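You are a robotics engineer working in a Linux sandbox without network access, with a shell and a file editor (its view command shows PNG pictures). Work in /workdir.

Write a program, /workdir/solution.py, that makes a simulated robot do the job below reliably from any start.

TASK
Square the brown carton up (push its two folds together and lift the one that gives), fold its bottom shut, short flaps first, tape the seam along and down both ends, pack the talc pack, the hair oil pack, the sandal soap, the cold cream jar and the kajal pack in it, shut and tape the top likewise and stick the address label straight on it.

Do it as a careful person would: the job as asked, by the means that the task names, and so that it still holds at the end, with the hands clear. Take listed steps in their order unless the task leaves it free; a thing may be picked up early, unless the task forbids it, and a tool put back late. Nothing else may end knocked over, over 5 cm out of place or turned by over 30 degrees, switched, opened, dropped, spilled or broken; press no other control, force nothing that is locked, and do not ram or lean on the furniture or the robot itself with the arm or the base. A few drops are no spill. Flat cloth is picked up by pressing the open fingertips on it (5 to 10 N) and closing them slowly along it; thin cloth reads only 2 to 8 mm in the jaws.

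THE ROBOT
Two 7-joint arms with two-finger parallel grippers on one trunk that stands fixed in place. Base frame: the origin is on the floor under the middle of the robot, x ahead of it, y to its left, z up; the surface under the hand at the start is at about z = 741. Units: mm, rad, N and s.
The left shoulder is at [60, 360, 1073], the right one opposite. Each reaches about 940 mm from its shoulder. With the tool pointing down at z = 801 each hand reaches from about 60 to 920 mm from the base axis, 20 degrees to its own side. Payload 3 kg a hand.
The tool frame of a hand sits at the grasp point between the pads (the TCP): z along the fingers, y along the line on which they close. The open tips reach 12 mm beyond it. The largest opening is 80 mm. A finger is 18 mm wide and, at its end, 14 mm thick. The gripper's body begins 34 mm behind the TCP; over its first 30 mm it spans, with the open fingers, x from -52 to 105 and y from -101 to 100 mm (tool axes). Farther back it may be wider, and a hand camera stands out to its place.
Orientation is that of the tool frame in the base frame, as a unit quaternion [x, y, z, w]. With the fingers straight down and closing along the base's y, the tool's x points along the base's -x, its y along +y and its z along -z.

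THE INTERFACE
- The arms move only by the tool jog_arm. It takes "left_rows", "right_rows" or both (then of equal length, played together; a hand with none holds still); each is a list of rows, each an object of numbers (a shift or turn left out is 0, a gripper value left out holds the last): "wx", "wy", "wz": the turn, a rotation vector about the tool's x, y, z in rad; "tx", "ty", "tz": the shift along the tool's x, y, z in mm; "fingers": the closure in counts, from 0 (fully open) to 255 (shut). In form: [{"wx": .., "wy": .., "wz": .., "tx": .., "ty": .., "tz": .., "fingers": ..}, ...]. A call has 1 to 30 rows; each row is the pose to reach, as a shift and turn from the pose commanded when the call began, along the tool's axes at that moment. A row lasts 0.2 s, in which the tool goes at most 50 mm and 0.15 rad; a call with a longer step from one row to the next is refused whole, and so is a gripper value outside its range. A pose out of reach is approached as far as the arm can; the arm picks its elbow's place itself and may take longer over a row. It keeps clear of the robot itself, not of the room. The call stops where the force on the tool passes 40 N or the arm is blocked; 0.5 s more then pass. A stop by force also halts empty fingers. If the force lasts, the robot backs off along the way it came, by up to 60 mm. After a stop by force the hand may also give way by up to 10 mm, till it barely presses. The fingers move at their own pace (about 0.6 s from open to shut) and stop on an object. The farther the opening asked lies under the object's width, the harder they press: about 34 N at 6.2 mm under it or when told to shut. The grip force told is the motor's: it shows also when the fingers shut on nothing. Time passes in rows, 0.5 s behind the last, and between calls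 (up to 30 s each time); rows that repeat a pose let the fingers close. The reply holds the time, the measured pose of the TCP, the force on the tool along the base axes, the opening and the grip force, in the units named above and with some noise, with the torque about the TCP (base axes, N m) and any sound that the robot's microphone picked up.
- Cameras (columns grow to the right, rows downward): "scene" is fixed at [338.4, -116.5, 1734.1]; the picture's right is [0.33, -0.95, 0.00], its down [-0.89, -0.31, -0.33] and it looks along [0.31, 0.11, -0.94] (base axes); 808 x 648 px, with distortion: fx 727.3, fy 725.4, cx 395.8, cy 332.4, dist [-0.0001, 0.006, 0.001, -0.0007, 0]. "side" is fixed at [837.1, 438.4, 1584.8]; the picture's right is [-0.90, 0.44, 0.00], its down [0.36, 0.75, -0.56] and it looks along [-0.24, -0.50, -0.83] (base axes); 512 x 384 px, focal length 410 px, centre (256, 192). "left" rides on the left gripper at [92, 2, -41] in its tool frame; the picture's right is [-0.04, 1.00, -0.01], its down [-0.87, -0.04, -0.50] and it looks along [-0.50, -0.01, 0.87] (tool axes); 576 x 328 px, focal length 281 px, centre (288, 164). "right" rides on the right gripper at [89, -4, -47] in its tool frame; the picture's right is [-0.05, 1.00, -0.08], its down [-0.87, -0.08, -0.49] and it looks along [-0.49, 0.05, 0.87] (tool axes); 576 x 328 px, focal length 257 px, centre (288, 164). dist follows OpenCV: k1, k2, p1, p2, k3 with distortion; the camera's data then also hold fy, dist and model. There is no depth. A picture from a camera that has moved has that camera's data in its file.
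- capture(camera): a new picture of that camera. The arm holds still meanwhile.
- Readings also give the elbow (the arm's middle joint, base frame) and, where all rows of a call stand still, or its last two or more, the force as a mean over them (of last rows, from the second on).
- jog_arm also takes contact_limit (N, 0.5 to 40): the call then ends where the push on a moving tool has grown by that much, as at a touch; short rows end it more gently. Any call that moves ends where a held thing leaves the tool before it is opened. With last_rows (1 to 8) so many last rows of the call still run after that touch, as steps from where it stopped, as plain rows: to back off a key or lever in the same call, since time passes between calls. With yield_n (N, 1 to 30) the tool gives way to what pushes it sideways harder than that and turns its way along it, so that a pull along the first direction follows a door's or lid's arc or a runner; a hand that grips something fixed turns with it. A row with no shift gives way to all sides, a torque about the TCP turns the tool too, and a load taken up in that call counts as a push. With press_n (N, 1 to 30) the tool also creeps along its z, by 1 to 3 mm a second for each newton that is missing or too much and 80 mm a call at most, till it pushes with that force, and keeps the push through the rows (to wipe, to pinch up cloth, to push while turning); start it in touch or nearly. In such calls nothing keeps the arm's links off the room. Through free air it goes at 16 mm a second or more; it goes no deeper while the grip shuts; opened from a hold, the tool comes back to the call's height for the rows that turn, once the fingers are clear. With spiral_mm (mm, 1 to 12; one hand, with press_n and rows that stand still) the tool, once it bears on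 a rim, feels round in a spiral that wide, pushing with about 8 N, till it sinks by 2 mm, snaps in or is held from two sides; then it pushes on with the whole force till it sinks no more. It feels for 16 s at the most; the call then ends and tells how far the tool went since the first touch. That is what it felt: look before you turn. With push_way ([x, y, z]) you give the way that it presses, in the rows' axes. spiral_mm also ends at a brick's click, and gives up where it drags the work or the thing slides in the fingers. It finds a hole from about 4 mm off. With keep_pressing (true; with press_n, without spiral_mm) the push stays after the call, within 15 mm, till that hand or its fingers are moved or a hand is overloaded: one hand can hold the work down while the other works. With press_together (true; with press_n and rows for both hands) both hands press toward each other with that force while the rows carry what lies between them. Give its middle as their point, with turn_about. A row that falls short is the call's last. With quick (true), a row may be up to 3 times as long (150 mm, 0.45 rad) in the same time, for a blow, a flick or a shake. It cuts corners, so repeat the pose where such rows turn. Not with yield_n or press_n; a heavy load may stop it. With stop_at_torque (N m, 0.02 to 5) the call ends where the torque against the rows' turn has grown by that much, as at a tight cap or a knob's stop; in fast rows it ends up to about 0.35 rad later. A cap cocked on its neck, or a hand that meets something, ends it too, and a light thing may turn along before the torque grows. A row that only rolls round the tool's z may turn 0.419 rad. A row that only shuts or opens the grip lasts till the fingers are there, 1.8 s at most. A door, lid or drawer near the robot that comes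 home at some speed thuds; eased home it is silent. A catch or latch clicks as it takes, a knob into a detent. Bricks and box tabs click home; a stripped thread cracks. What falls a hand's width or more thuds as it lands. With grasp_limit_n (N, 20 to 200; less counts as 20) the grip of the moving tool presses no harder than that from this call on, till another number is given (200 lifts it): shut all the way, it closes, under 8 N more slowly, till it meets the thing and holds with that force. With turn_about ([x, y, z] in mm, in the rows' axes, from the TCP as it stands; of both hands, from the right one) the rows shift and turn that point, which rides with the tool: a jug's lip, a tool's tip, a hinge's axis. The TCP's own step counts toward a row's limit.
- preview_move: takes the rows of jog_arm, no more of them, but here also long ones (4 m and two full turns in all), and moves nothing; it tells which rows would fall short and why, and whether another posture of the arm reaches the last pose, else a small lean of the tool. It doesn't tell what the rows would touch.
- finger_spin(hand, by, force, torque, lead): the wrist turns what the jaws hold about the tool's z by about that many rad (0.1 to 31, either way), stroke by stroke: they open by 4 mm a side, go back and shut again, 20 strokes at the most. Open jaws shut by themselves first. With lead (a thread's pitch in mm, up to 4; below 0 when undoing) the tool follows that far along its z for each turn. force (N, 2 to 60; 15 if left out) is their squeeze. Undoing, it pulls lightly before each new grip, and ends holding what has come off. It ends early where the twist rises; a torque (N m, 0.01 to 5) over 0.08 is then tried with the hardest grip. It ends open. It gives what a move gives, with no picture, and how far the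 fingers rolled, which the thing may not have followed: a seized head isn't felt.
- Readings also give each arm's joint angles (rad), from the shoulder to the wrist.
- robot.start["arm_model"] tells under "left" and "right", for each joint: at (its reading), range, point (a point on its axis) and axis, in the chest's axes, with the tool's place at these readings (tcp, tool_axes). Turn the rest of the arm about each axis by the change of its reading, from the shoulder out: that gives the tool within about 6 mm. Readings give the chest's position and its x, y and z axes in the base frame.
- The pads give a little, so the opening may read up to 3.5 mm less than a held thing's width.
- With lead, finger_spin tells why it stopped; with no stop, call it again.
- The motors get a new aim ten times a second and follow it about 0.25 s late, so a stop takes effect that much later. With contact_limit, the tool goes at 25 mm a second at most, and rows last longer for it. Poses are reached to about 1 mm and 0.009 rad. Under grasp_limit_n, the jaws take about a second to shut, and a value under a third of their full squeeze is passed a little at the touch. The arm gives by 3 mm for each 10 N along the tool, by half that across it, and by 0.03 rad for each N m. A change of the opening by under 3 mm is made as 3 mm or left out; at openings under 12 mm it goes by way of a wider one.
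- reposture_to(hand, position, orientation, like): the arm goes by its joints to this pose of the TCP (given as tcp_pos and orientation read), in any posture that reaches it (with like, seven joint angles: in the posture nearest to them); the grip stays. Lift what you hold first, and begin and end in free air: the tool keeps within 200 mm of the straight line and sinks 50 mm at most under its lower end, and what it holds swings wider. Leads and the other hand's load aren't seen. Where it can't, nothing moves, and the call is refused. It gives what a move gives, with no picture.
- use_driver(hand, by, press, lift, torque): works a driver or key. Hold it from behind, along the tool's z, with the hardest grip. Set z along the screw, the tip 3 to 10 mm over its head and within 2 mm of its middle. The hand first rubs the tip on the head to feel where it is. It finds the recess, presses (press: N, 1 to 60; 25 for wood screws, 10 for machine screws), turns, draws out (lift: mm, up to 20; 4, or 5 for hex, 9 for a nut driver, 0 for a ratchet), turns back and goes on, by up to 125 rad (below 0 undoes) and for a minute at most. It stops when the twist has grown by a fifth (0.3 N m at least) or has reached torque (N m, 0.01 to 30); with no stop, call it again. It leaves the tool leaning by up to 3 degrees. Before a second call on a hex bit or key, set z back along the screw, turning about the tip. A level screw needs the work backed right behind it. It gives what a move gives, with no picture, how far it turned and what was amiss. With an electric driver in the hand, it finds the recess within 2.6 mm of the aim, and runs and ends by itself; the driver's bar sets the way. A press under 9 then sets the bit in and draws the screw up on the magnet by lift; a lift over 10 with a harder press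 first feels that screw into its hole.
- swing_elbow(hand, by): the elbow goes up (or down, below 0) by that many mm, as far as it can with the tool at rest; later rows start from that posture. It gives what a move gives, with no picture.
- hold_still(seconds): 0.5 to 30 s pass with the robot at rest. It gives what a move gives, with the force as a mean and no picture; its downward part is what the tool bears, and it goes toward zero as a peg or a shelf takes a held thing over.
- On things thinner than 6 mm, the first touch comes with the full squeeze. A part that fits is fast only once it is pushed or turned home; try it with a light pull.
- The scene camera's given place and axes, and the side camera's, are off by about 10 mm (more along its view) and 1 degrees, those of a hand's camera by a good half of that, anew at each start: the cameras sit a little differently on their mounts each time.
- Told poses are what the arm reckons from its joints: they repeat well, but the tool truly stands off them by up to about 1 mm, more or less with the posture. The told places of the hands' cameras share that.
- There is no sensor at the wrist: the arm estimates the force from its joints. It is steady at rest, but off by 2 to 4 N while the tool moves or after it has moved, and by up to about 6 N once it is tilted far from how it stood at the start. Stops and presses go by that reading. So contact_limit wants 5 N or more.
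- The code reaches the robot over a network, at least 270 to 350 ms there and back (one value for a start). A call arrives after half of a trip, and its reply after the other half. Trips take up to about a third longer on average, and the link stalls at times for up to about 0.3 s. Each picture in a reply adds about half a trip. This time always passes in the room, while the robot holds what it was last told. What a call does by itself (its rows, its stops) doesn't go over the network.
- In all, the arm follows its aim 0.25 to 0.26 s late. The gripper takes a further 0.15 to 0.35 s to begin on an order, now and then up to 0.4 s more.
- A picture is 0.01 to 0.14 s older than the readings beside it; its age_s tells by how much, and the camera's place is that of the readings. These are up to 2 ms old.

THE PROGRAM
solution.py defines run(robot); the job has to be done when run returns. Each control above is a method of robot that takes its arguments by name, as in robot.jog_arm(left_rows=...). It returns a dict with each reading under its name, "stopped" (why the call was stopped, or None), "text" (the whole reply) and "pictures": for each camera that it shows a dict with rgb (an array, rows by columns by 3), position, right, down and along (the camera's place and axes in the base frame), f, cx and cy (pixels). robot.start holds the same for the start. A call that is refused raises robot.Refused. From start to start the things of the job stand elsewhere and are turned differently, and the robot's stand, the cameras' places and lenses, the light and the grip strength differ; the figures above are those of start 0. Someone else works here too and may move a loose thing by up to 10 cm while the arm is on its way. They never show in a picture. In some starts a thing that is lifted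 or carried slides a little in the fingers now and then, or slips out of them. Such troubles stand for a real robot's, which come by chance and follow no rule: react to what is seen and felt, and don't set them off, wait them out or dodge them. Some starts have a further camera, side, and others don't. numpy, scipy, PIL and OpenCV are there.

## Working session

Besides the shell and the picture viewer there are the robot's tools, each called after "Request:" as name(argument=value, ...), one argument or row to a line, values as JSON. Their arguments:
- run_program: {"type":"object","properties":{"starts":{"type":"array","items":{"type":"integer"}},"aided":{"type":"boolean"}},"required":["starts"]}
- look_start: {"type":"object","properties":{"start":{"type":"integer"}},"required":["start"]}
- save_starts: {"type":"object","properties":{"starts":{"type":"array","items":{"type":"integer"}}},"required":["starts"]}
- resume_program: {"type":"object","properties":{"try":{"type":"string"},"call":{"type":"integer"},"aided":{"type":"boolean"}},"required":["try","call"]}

Start 0 reads:
time_s: 0.0
left_tcp_pos: [528.8, 156.5, 1076.1]
left_orientation: [0.0, 1.0, 0.0, 0.0]
left_force: [0.0, 0.0, 0.0]
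left_ft_torque: [0.0, 0.0, 0.0]
left_grip_width: 79.9
left_grip_force: 0.0
left_joint angles: [0.321, -0.112, 0.086, 2.187, 0.01, 1.066, 0.401]
left_elbow: [102.0, 339.0, 1395.9]
right_tcp_pos: [545.2, -317.0, 1003.7]
right_orientation: [0.0, 1.0, 0.0, 0.0]
right_force: [0.0, 0.0, 0.0]
right_ft_torque: [0.0, 0.0, 0.0]
right_grip_width: 79.9
right_grip_force: 0.0
right_joint angles: [0.035, -0.094, 0.054, 2.367, 0.007, 0.869, 0.084]
right_elbow: [112.0, -353.9, 1395.1]
chest position: [0.0, 0.1, 1072.9]
chest axes: [[1.0, 0.0, 0.0], [0.0, 1.0, 0.0], [0.0, 0.0, 1.0]]
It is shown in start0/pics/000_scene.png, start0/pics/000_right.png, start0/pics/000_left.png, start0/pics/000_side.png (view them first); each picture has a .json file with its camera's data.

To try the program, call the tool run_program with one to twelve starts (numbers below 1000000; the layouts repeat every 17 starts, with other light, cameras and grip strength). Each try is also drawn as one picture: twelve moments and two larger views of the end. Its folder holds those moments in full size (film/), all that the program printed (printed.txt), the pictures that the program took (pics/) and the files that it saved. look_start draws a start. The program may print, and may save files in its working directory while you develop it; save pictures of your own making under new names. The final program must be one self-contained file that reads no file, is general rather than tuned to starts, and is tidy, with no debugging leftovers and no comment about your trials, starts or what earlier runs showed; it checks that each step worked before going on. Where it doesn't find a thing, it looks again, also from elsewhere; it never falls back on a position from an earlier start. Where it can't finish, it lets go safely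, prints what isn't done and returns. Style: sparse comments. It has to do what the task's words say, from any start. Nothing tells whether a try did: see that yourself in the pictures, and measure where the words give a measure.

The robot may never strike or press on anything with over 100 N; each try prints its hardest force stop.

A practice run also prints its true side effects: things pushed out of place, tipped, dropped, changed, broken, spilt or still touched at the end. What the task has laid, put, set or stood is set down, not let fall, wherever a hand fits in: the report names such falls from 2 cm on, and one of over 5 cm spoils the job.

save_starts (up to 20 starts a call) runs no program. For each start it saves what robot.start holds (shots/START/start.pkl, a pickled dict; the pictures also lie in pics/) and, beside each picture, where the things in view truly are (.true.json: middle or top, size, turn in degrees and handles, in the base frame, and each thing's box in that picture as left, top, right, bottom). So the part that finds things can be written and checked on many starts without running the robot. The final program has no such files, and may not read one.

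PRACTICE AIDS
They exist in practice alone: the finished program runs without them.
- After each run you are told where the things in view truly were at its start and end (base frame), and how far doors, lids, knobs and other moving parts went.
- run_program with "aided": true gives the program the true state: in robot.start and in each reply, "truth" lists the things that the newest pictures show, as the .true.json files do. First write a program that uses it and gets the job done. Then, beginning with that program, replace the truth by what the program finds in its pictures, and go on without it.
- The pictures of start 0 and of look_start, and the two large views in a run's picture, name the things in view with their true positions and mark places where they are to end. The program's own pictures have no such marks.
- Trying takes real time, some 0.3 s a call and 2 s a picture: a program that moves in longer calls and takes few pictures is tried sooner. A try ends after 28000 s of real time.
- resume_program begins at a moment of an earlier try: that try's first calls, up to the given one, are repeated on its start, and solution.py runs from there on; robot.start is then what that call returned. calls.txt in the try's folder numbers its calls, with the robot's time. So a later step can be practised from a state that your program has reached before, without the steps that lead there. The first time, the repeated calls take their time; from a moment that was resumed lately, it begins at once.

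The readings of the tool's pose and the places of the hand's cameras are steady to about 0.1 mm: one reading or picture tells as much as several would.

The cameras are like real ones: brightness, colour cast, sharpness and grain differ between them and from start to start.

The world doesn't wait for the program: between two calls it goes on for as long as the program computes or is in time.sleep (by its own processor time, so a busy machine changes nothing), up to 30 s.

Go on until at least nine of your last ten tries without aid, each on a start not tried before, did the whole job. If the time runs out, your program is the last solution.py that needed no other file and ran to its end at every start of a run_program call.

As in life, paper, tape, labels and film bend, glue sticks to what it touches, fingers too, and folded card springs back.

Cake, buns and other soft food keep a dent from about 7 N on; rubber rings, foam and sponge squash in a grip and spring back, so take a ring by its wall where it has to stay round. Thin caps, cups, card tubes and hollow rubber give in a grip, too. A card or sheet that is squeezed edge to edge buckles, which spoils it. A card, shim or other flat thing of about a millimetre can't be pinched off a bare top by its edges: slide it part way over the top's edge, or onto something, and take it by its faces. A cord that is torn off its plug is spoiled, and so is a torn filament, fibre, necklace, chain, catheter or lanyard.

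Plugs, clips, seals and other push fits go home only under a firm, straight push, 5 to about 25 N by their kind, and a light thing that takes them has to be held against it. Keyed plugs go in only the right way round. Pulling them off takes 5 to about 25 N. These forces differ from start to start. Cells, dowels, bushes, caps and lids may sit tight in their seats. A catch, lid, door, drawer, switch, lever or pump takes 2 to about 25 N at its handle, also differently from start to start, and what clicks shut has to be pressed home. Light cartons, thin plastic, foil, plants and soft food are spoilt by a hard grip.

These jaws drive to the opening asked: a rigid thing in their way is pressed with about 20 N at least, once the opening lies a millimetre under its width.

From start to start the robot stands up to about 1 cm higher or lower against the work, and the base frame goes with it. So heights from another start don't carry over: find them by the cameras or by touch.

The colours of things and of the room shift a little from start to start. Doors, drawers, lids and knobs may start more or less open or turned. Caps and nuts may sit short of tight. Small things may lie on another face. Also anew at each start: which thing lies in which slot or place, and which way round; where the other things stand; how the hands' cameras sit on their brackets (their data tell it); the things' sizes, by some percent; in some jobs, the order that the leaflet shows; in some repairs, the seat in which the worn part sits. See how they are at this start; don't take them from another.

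```bash
cd /workdir; ls -laR . | head -50; cat start0/pics/*.json; nproc; free -g; python3 -V; pip list 2>/dev/null
```

```text
.:
total 16
drwxr-xr-x  4 agent agent 4096 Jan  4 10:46 .
drwxr-xr-x 22 root  root  4096 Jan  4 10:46 ..
drwxr-xr-x  2 agent agent 4096 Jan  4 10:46 pics
drwxr-xr-x  3 agent agent 4096 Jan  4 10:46 start0

./pics:
total 8
drwxr-xr-x 2 agent agent 4096 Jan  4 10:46 .
drwxr-xr-x 4 agent agent 4096 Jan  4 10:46 ..

./start0:
total 12
drwxr-xr-x 3 agent agent 4096 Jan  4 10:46 .
drwxr-xr-x 4 agent agent 4096 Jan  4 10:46 ..
drwxr-xr-x 2 agent agent 4096 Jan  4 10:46 pics

./start0/pics:
total 1568
drwxr-xr-x 2 agent agent   4096 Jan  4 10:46 .
drwxr-xr-x 3 agent agent   4096 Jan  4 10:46 ..
-rw-r--r-- 1 agent agent    197 Jan  1  1970 000_left.json
-rw-r--r-- 1 agent agent 296050 Jan  1  1970 000_left.png
-rw-r--r-- 1 agent agent    197 Jan  1  1970 000_right.json
-rw-r--r-- 1 agent agent 286272 Jan  1  1970 000_right.png
-rw-r--r-- 1 agent agent    274 Jan  1  1970 000_scene.json
-rw-r--r-- 1 agent agent 680557 Jan  1  1970 000_scene.png
-rw-r--r-- 1 agent agent    193 Jan  1  1970 000_side.json
-rw-r--r-- 1 agent agent 308062 Jan  1  1970 000_side.png
{"position": [436.5, 159.4, 1117.8], "right": [0.0398, 0.9992, 0.0058], "down": [0.8655, -0.0374, 0.4997], "along": [0.4995, -0.0148, -0.8662], "f": 281.3, "cx": 288.0, "cy": 164.0, "age_s": 0.043}{"position": [458.3, -321.4, 1050.8], "right": [0.0479, 0.9955, 0.0824], "down": [0.8706, -0.0821, 0.4851], "along": [0.4897, 0.0484, -0.8706], "f": 257.1, "cx": 288.0, "cy": 164.0, "age_s": 0.046}{"position": [338.4, -116.5, 1734.1], "right": [0.3265, -0.9452, 0.0], "down": [-0.8931, -0.3085, -0.3274], "along": [0.3095, 0.1069, -0.9449], "f": 727.3, "cx": 395.8, "cy": 332.4, "fy": 725.4, "dist": [-0.0001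, 0.006, 0.001, -0.0007, 0], "model": "radial", "age_s": 0.021}{"position": [837.1, 438.4, 1584.8], "right": [-0.8992, 0.4375, 0.0], "down": [0.3637, 0.7473, -0.5561], "along": [-0.2433, -0.5, -0.8311], "f": 410.1, "cx": 256.0, "cy": 192.0, "age_s": 0.046}2
               total        used        free      shared  buff/cache   available
Mem:               3           0           3           0           0           3
Swap:              0           0           0
Python 3.13.15
```

View /workdir/start0/pics/000_scene.png

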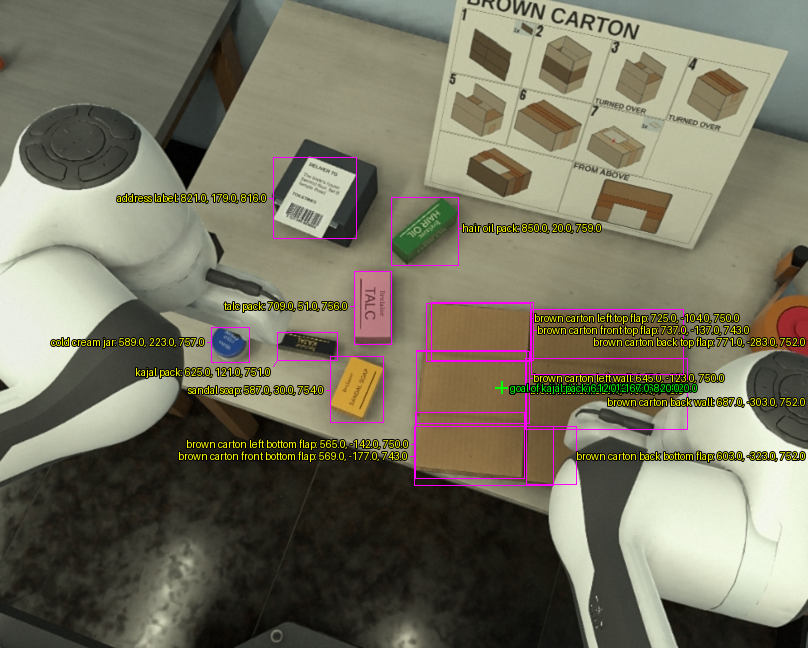

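View /workdir/start0/pics/000_right.png

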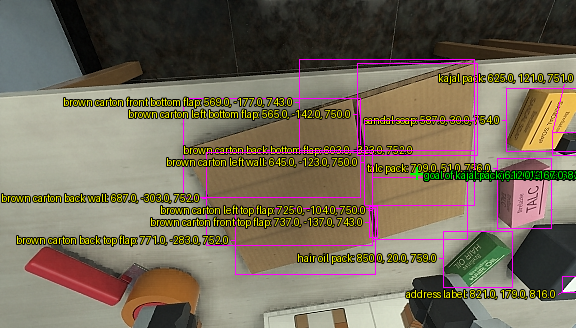

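View /workdir/start0/pics/000_left.png

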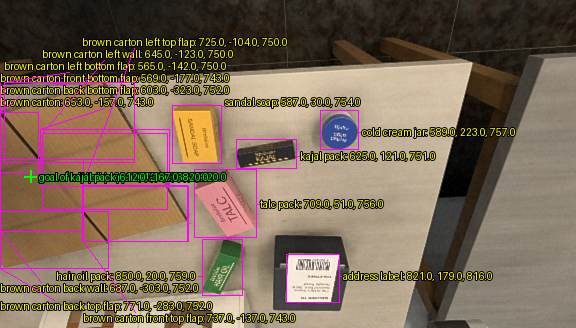

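View /workdir/start0/pics/000_side.png

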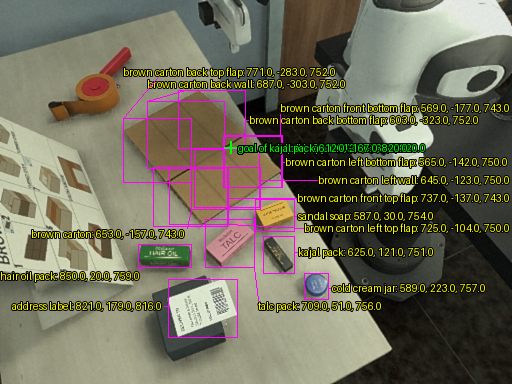

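Request:
save_starts(
  starts=[0,1,2,3,4,5,6,7,8,9,10,11,12,13,14,15,16],
)

```text
shots/0: start.pkl, pics/000_scene.true.json, pics/000_right.true.json, pics/000_left.true.json, pics/000_side.true.json
shots/1: start.pkl, pics/000_scene.true.json, pics/000_right.true.json, pics/000_left.true.json, pics/000_side.true.json
shots/2: start.pkl, pics/000_scene.true.json, pics/000_right.true.json, pics/000_left.true.json, pics/000_side.true.json
shots/3: start.pkl, pics/000_scene.true.json, pics/000_right.true.json, pics/000_left.true.json, pics/000_side.true.json
shots/4: start.pkl, pics/000_scene.true.json, pics/000_right.true.json, pics/000_left.true.json, pics/000_side.true.json
shots/5: start.pkl, pics/000_scene.true.json, pics/000_right.true.json, pics/000_left.true.json, pics/000_side.true.json
shots/6: start.pkl, pics/000_scene.true.json, pics/000_right.true.json, pics/000_left.true.json, pics/000_side.true.json
shots/7: start.pkl, pics/000_scene.true.json, pics/000_right.true.json, pics/000_left.true.json, pics/000_side.true.json
shots/8: start.pkl, pics/000_scene.true.json, pics/000_right.true.json, pics/000_left.true.json, pics/000_side.true.json
shots/9: start.pkl, pics/000_scene.true.json, pics/000_right.true.json, pics/000_left.true.json, pics/000_side.true.json
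shots/10: start.pkl, pics/000_scene.true.json, pics/000_right.true.json, pics/000_left.true.json, pics/000_side.true.json
shots/11: start.pkl, pics/000_scene.true.json, pics/000_right.true.json, pics/000_left.true.json, pics/000_side.true.json
shots/12: start.pkl, pics/000_scene.true.json, pics/000_right.true.json, pics/000_left.true.json, pics/000_side.true.json
shots/13: start.pkl, pics/000_scene.true.json, pics/000_right.true.json, pics/000_left.true.json, pics/000_side.true.json
shots/14: start.pkl, pics/000_scene.true.json, pics/000_right.true.json, pics/000_left.true.json, pics/000_side.true.json
shots/15: start.pkl, pics/000_scene.true.json, pics/000_right.true.json, pics/000_left.true.json, pics/000_side.true.json
shots/16: start.pkl, pics/000_scene.true.json, pics/000_right.true.json, pics/000_left.true.json, pics/000_side.true.json
```

```bash
cd /workdir; ls -R shots | head -40; cat shots/0/pics/*scene*.true.json; python3 -c "import numpy, scipy, PIL, cv2; print(numpy.__version__, scipy.__version__, PIL.__version__, cv2.__version__)"; python3 -c "import mujoco"; python3 -c "import matplotlib"; which gcc g++
```

```text
shots:
0
1
10
11
12
13
14
15
16
2
3
4
5
6
7
8
9

shots/0:
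pics
start.pkl

shots/0/pics:
000_left.json
000_left.png
000_left.true.json
000_right.json
000_right.png
000_right.true.json
000_scene.json
000_scene.png
000_scene.true.json
000_side.json
000_side.png
000_side.true.json

shots/1:
pics
start.pkl
{"time_s": 0.0, "things": [{"name": "brown carton", "centre": [653.0, -157.0, 743.0], "size": [220.0, 96.0, 4.0], "yaw": -77.0, "tilt": 0, "foot_top_z": [741.0, 745.0], "box": [416, 350, 526, 426]}, {"name": "talc pack", "centre": [709.0, 51.0, 756.0], "size": [102.0, 51.0, 29.0], "yaw": -160.0, "tilt": 0, "foot_top_z": [741.0, 771.0], "box": [354, 271, 391, 344]}, {"name": "brown carton inside", "top": [612.0, -167.0, 820.0], "size": [208.0, 138.0], "yaw": -77.0}, {"name": "hair oil pack", "centre": [850.0, 20.0, 759.0], "size": [105.0, 35.0, 35.0], "yaw": 152.0, "tilt": 0, "foot_top_z": [741.0, 776.0], "box": [391, 197, 458, 265]}, {"name": "sandal soap", "centre": [587.0, 30.0, 754.0], "size": [76.0, 49.0, 26.0], "yaw": -2.0, "tilt": 0, "foot_top_z": [741.0, 768.0], "box": [330, 356, 383, 422]}, {"name": "cold cream jar", "centre": [589.0, 223.0, 757.0], "size": [48.0, 48.0, 32.0], "yaw": 78.0, "tilt": 0, "foot_top_z": [741.0, 773.0], "box": [211, 327, 249, 362]}, {"name": "kajal pack", "centre": [625.0, 121.0, 751.0], "size": [83.0, 23.0, 19.0], "yaw": 98.0, "tilt": 0, "foot_top_z": [741.0, 761.0], "box": [277, 332, 337, 360]}, {"name": "address label", "centre": [821.0, 179.0, 816.0], "size": [76.0, 114.0, 0.0], "yaw": -95.0, "tilt": 0, "foot_top_z": [816.0, 817.0], "box": [273, 157, 356, 238]}, {"name": "brown carton back bottom flap", "centre": [603.0, -323.0, 752.0], "handles": [[582.0, -364.0, 752.0]], "moves": "turns", "axis": [0.23, -0.97, 0.0], "pivot": [640.0, -314.0, 752.0], "now": 0.0, "shut_open": [90.0, 0.0], "box":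 [526, 426, 576, 484]}, {"name": "brown carton back wall", "centre": [687.0, -303.0, 752.0], "moves": "turns", "axis": [-0.97, -0.23, 0.0], "pivot": [712.0, -410.0, 750.0], "now": 178.0, "shut_open": [90.0, 0.0], "box": [525, 358, 687, 429]}, {"name": "brown carton front bottom flap", "centre": [569.0, -177.0, 743.0], "handles": [[532.0, -149.0, 743.0]], "moves": "turns", "axis": [-0.23, 0.97, 0.0], "pivot": [606.0, -168.0, 743.0], "now": 0.0, "shut_open": [90.0, 0.0], "box": [414, 426, 553, 485]}, {"name": "brown carton left bottom flap", "centre": [565.0, -142.0, 750.0], "handles": [[541.0, -172.0, 750.0]], "moves": "turns", "axis": [0.23, -0.97, 0.03], "pivot": [602.0, -133.0, 750.0], "now": 0.0, "shut_open": [90.0, 0.0], "box": [415, 412, 524, 478]}, {"name": "brown carton left wall", "centre": [645.0, -123.0, 750.0], "moves": "turns", "axis": [-0.97, -0.23, 0.0], "pivot": [662.0, -196.0, 750.0], "now": 2.0, "shut_open": [90.0, 0.0], "box": [416, 351, 529, 423]}, {"name": "brown carton back top flap", "centre": [771.0, -283.0, 752.0], "handles": [[800.0, -277.0, 752.0]], "moves": "turns", "axis": [-0.23, 0.97, 0.0], "pivot": [734.0, -292.0, 752.0], "now": 0.0, "shut_open": [90.0, 0.0], "box": [531, 309, 683, 374]}, {"name": "brown carton front top flap", "centre": [737.0, -137.0, 743.0], "handles": [[766.0, -131.0, 743.0]], "moves": "turns", "axis": [0.23, -0.97, 0.0], "pivot": [700.0, -146.0, 743.0], "now": 0.0, "shut_open": [90.0, 0.0], "box": [431, 302, 533, 360]}, {"name": "brown carton left top flap", "centre": [725.0, -104.0, 750.0], "handles": [[754.0, -97.0, 750.0]], "moves": "turns", "axis": [-0.23, 0.97, -0.03], "pivot": [688.0, -113.0, 750.0], "now": 0.0, "shut_open": [90.0, 0.0], "box": [426, 303, 530, 361]}]}2.3.5 1.16.1 12.3.0 4.12.0Traceback (most recent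 call last):
  File "<string>", line 1, in <module>
    import matplotlib
ModuleNotFoundError: No module named 'matplotlib'
which: no gcc in (/usr/local/sbin:/usr/local/bin:/usr/sbin:/usr/bin:/sbin:/bin)
which: no g++ in (/usr/local/sbin:/usr/local/bin:/usr/sbin:/usr/bin:/sbin:/bin)
```

View /workdir/shots/0/pics/000_scene.png

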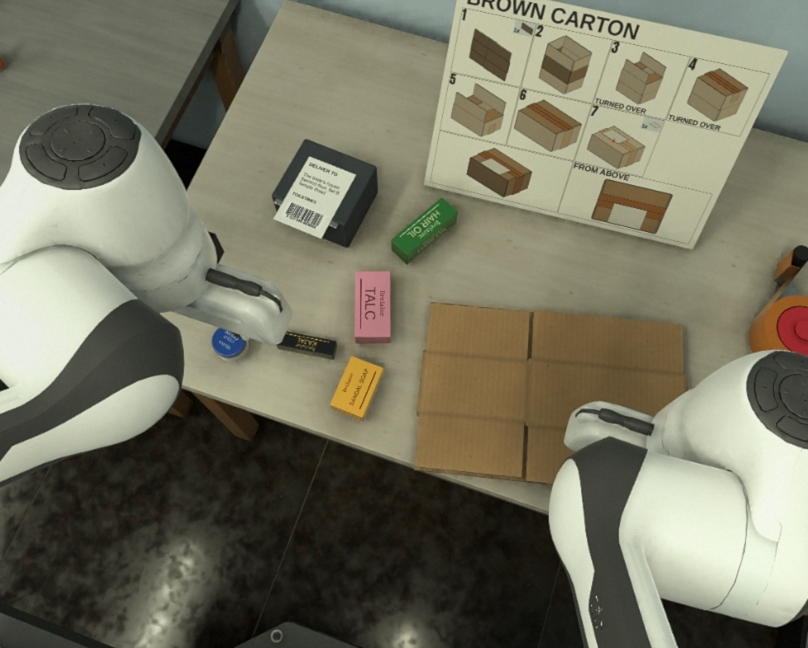

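```bash
cd /workdir; mkdir -p v; python3 - <<'E'
import json,pickle,cv2,numpy as np
ims=[]
for i in range(1,17):
    im=cv2.imread(f'shots/{i}/pics/000_scene.png')
    im=cv2.resize(im,(500,400),interpolation=cv2.INTER_AREA)
    cv2.putText(im,str(i),(5,25),0,0.8,(0,0,255),2)
    ims.append(im)
cv2.imwrite('v/all.png',np.vstack([np.hstack(ims[r*4:r*4+4]) for r in range(4)]))
im=cv2.imread('shots/0/pics/000_scene.png')[0:260,420:800]
cv2.imwrite('v/leaf.png',cv2.resize(im,None,fx=4,fy=4,interpolation=cv2.INTER_CUBIC))
for i in range(17):
    s=pickle.load(open(f'shots/{i}/start.pkl','rb'))
    T={}
    for c in ['scene','side','right','left']:
        try:
            for t in json.load(open(f'shots/{i}/pics/000_{c}.true.json'))['things']: T[t['name']]=t
        except Exception as e: print(e)
    print(i, s['left_tcp_pos'], s['right_tcp_pos'], s['chest position'], {k:v['rgb'].shape[:2] for k,v in s['pictures'].items()}, s['pictures']['scene']['position'])
    print('   ',[(k[:9],t.get('centre'),t.get('size'),t.get('yaw')) for k,t in T.items() if k in('brown carton','address label') or 'carton' not in k and 'pack' not in k and 'soap' not in k and 'jar' not in k], T['brown carton inside']['size'])
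E
```

```text
0 [528.8, 156.5, 1076.1] [545.2, -317.0, 1003.7] [0.0, 0.1, 1072.9] {'scene': (648, 808), 'right': (328, 576), 'left': (328, 576), 'side': (384, 512)} [ 338.4 -116.5 1734.1]
    [('brown car', [653.0, -157.0, 743.0], [220.0, 96.0, 4.0], -77.0), ('address l', [821.0, 179.0, 816.0], [76.0, 114.0, 0.0], -95.0)] [208.0, 138.0]
1 [577.2, 160.2, 1043.9] [517.0, -282.5, 1000.5] [-0.0, 0.1, 1073.0] {'scene': (648, 808), 'right': (328, 576), 'left': (328, 576), 'side': (384, 512)} [ 580.6 -339.4 1712. ]
    [('brown car', [730.0, -171.0, 732.0], [220.0, 96.0, 4.0], -84.0), ('address l', [830.0, 134.0, 805.0], [76.0, 114.0, 0.0], -91.0), ('label fee', [856.0, 133.0, 768.0], [120.0, 118.0, 75.0], -91.0)] [208.0, 138.0]
2 [497.0, 317.5, 1044.5] [620.8, -135.1, 999.6] [0.0, 0.0, 1073.1] {'scene': (648, 808), 'right': (328, 576), 'left': (328, 576), 'side': (384, 512)} [ 486.3  265.9 1727.6]
    [('brown car', [727.0, -17.0, 732.0], [220.0, 96.0, 4.0], -100.0), ('address l', [774.0, 313.0, 805.0], [76.0, 114.0, 0.0], -83.0)] [208.0, 138.0]
3 [606.3, 141.8, 1049.6] [482.0, -285.8, 990.9] [0.1, -0.1, 1073.0] {'scene': (648, 808), 'right': (328, 576), 'left': (328, 576), 'side': (384, 512)} [ 536.9 -417.4 1741.5]
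    [('brown car', [694.0, -178.0, 748.0], [220.0, 96.0, 4.0], -99.0), ('address l', [851.0, 180.0, 822.0], [76.0, 114.0, 0.0], -93.0), ('label fee', [877.0, 178.0, 784.0], [120.0, 118.0, 75.0], -93.0)] [208.0, 138.0]
4 [527.7, 222.8, 1049.1] [486.7, -198.6, 1034.0] [0.1, 0.2, 1073.1] {'scene': (648, 808), 'right': (328, 576), 'left': (328, 576), 'side': (384, 512)} [ 546.9  118.4 1742.1]
    [('brown car', [670.0, -121.0, 737.0], [220.0, 96.0, 4.0], -79.0), ('address l', [817.0, 278.0, 810.0], [76.0, 114.0, 0.0], -76.0)] [208.0, 138.0]
5 [491.8, 319.8, 1043.9] [607.2, -153.7, 1070.7] [-0.0, 0.1, 1073.1] {'scene': (648, 808), 'right': (328, 576), 'left': (328, 576), 'side': (384, 512)} [ 456.6   84.5 1781.9]
    [('brown car', [691.0, -49.0, 737.0], [220.0, 96.0, 4.0], -92.0), ('address l', [777.0, 316.0, 810.0], [76.0, 114.0, 0.0], -80.0)] [208.0, 138.0]
6 [545.7, 161.1, 1019.7] [441.2, -281.0, 985.8] [0.1, -0.1, 1073.0] {'scene': (648, 808), 'right': (328, 576), 'left': (328, 576), 'side': (384, 512)} [ 563.9 -202.1 1790.7]
    [('brown car', [712.0, -253.0, 750.0], [220.0, 96.0, 4.0], -102.0), ('address l', [857.0, 103.0, 823.0], [76.0, 114.0, 0.0], -79.0), ('label fee', [883.0, 108.0, 785.0], [120.0, 118.0, 75.0], -79.0)] [208.0, 138.0]
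7 [483.5, 263.5, 1057.8] [564.4, -294.7, 981.7] [-0.2, -0.0, 1073.1] {'scene': (648, 808), 'right': (328, 576), 'left': (328, 576), 'side': (384, 512)} [ 566.4   31.2 1744.6]
    [('brown car', [765.0, -148.0, 737.0], [220.0, 96.0, 4.0], -85.0), ('address l', [844.0, 243.0, 810.0], [76.0, 114.0, 0.0], -75.0)] [208.0, 138.0]
8 [676.0, 119.0, 1012.0] [550.5, -283.9, 1058.8] [0.1, 0.1, 1072.9] {'scene': (648, 808), 'right': (328, 576), 'left': (328, 576), 'side': (384, 512)} [ 542.9 -410.  1727.5]
    [('brown car', [700.0, -268.0, 750.0], [220.0, 96.0, 4.0], -95.0), ('address l', [795.0, 130.0, 823.0], [76.0, 114.0, 0.0], -86.0), ('label fee', [821.0, 132.0, 786.0], [120.0, 118.0, 75.0], -86.0)] [208.0, 138.0]
9 [662.0, 133.0, 1042.1] [489.4, -274.8, 1031.6] [-0.0, -0.1, 1073.0] {'scene': (648, 808), 'right': (328, 576), 'left': (328, 576), 'side': (384, 512)} [ 458.2 -530.7 2029.5]
    [('brown car', [776.0, -249.0, 747.0], [220.0, 96.0, 4.0], -113.0), ('address l', [868.0, 95.0, 820.0], [76.0, 114.0, 0.0], -69.0), ('label fee', [892.0, 104.0, 783.0], [120.0, 118.0, 75.0], -69.0)] [208.0, 138.0]
10 [564.4, 199.5, 1075.4] [480.4, -273.2, 988.3] [-0.1, -0.0, 1073.0] {'scene': (648, 808), 'right': (328, 576), 'left': (328, 576), 'side': (384, 512)} [ 528.3 -221.7 1758.4]
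    [('brown car', [721.0, -200.0, 744.0], [220.0, 96.0, 4.0], -64.0), ('address l', [817.0, 159.0, 817.0], [76.0, 114.0, 0.0], -75.0), ('label fee', [842.0, 165.0, 779.0], [120.0, 118.0, 75.0], -75.0)] [208.0, 138.0]
11 [644.1, 239.8, 1009.6] [588.5, -219.0, 1012.8] [0.0, -0.1, 1073.1] {'scene': (648, 808), 'right': (328, 576), 'left': (328, 576), 'side': (384, 512)} [ 545.2   74.6 1745.3]
    [('brown car', [766.0, -186.0, 735.0], [220.0, 96.0, 4.0], -102.0), ('address l', [865.0, 155.0, 809.0], [76.0, 114.0, 0.0], -71.0), ('label fee', [890.0, 163.0, 771.0], [120.0, 118.0, 75.0], -71.0)] [208.0, 138.0]
12 [476.1, 284.1, 992.0] [507.7, -223.4, 1029.6] [-0.0, 0.0, 1073.1] {'scene': (648, 808), 'right': (328, 576), 'left': (328, 576), 'side': (384, 512)} [ 816.5  -38.8 1818.7]
    [('brown car', [722.0, -106.0, 745.0], [220.0, 96.0, 4.0], -95.0), ('address l', [867.0, 223.0, 819.0], [76.0, 114.0, 0.0], -87.0)] [208.0, 138.0]
13 [552.2, 129.6, 970.4] [509.0, -279.4, 1002.6] [-0.0, 0.0, 1073.1] {'scene': (648, 808), 'right': (328, 576), 'left': (328, 576), 'side': (384, 512)} [ 592.2 -234.  1757.3]
    [('brown car', [754.0, -189.0, 735.0], [220.0, 96.0, 4.0], -78.0), ('address l', [827.0, 122.0, 808.0], [76.0, 114.0, 0.0], -84.0), ('label fee', [853.0, 125.0, 770.0], [120.0, 118.0, 75.0], -84.0)] [208.0, 138.0]
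14 [651.7, 150.0, 1071.4] [503.4, -344.4, 975.4] [-0.1, 0.0, 1073.0] {'scene': (648, 808), 'right': (328, 576), 'left': (328, 576), 'side': (384, 512)} [ 548.  -334.  1741.2]
    [('brown car', [717.0, -241.0, 734.0], [220.0, 96.0, 4.0], -99.0), ('address l', [790.0, 111.0, 808.0], [76.0, 114.0, 0.0], -88.0), ('label fee', [816.0, 112.0, 770.0], [120.0, 118.0, 75.0], -88.0)] [208.0, 138.0]
15 [631.5, 111.3, 1044.9] [472.6, -251.3, 1015.8] [-0.1, -0.1, 1073.0] {'scene': (648, 808), 'right': (328, 576), 'left': (328, 576), 'side': (384, 512)} [ 506.3 -300.4 1739.4]
    [('brown car', [790.0, -258.0, 749.0], [220.0, 96.0, 4.0], -116.0), ('address l', [865.0, 118.0, 822.0], [76.0, 114.0, 0.0], -98.0), ('label fee', [890.0, 114.0, 785.0], [120.0, 118.0, 75.0], -98.0)] [208.0, 138.0]
16 [488.6, 188.4, 1010.2] [582.8, -173.0, 1057.9] [-0.0, -0.2, 1073.0] {'scene': (648, 808), 'right': (328, 576), 'left': (328, 576), 'side': (384, 512)} [ 726.7  247.2 1754.6]
    [('brown car', [713.0, -111.0, 741.0], [220.0, 96.0, 4.0], -94.0), ('address l', [755.0, 240.0, 815.0], [76.0, 114.0, 0.0], -73.0), ('label fee', [780.0, 247.0, 777.0], [120.0, 118.0, 75.0], -73.0)] [208.0, 138.0]
```

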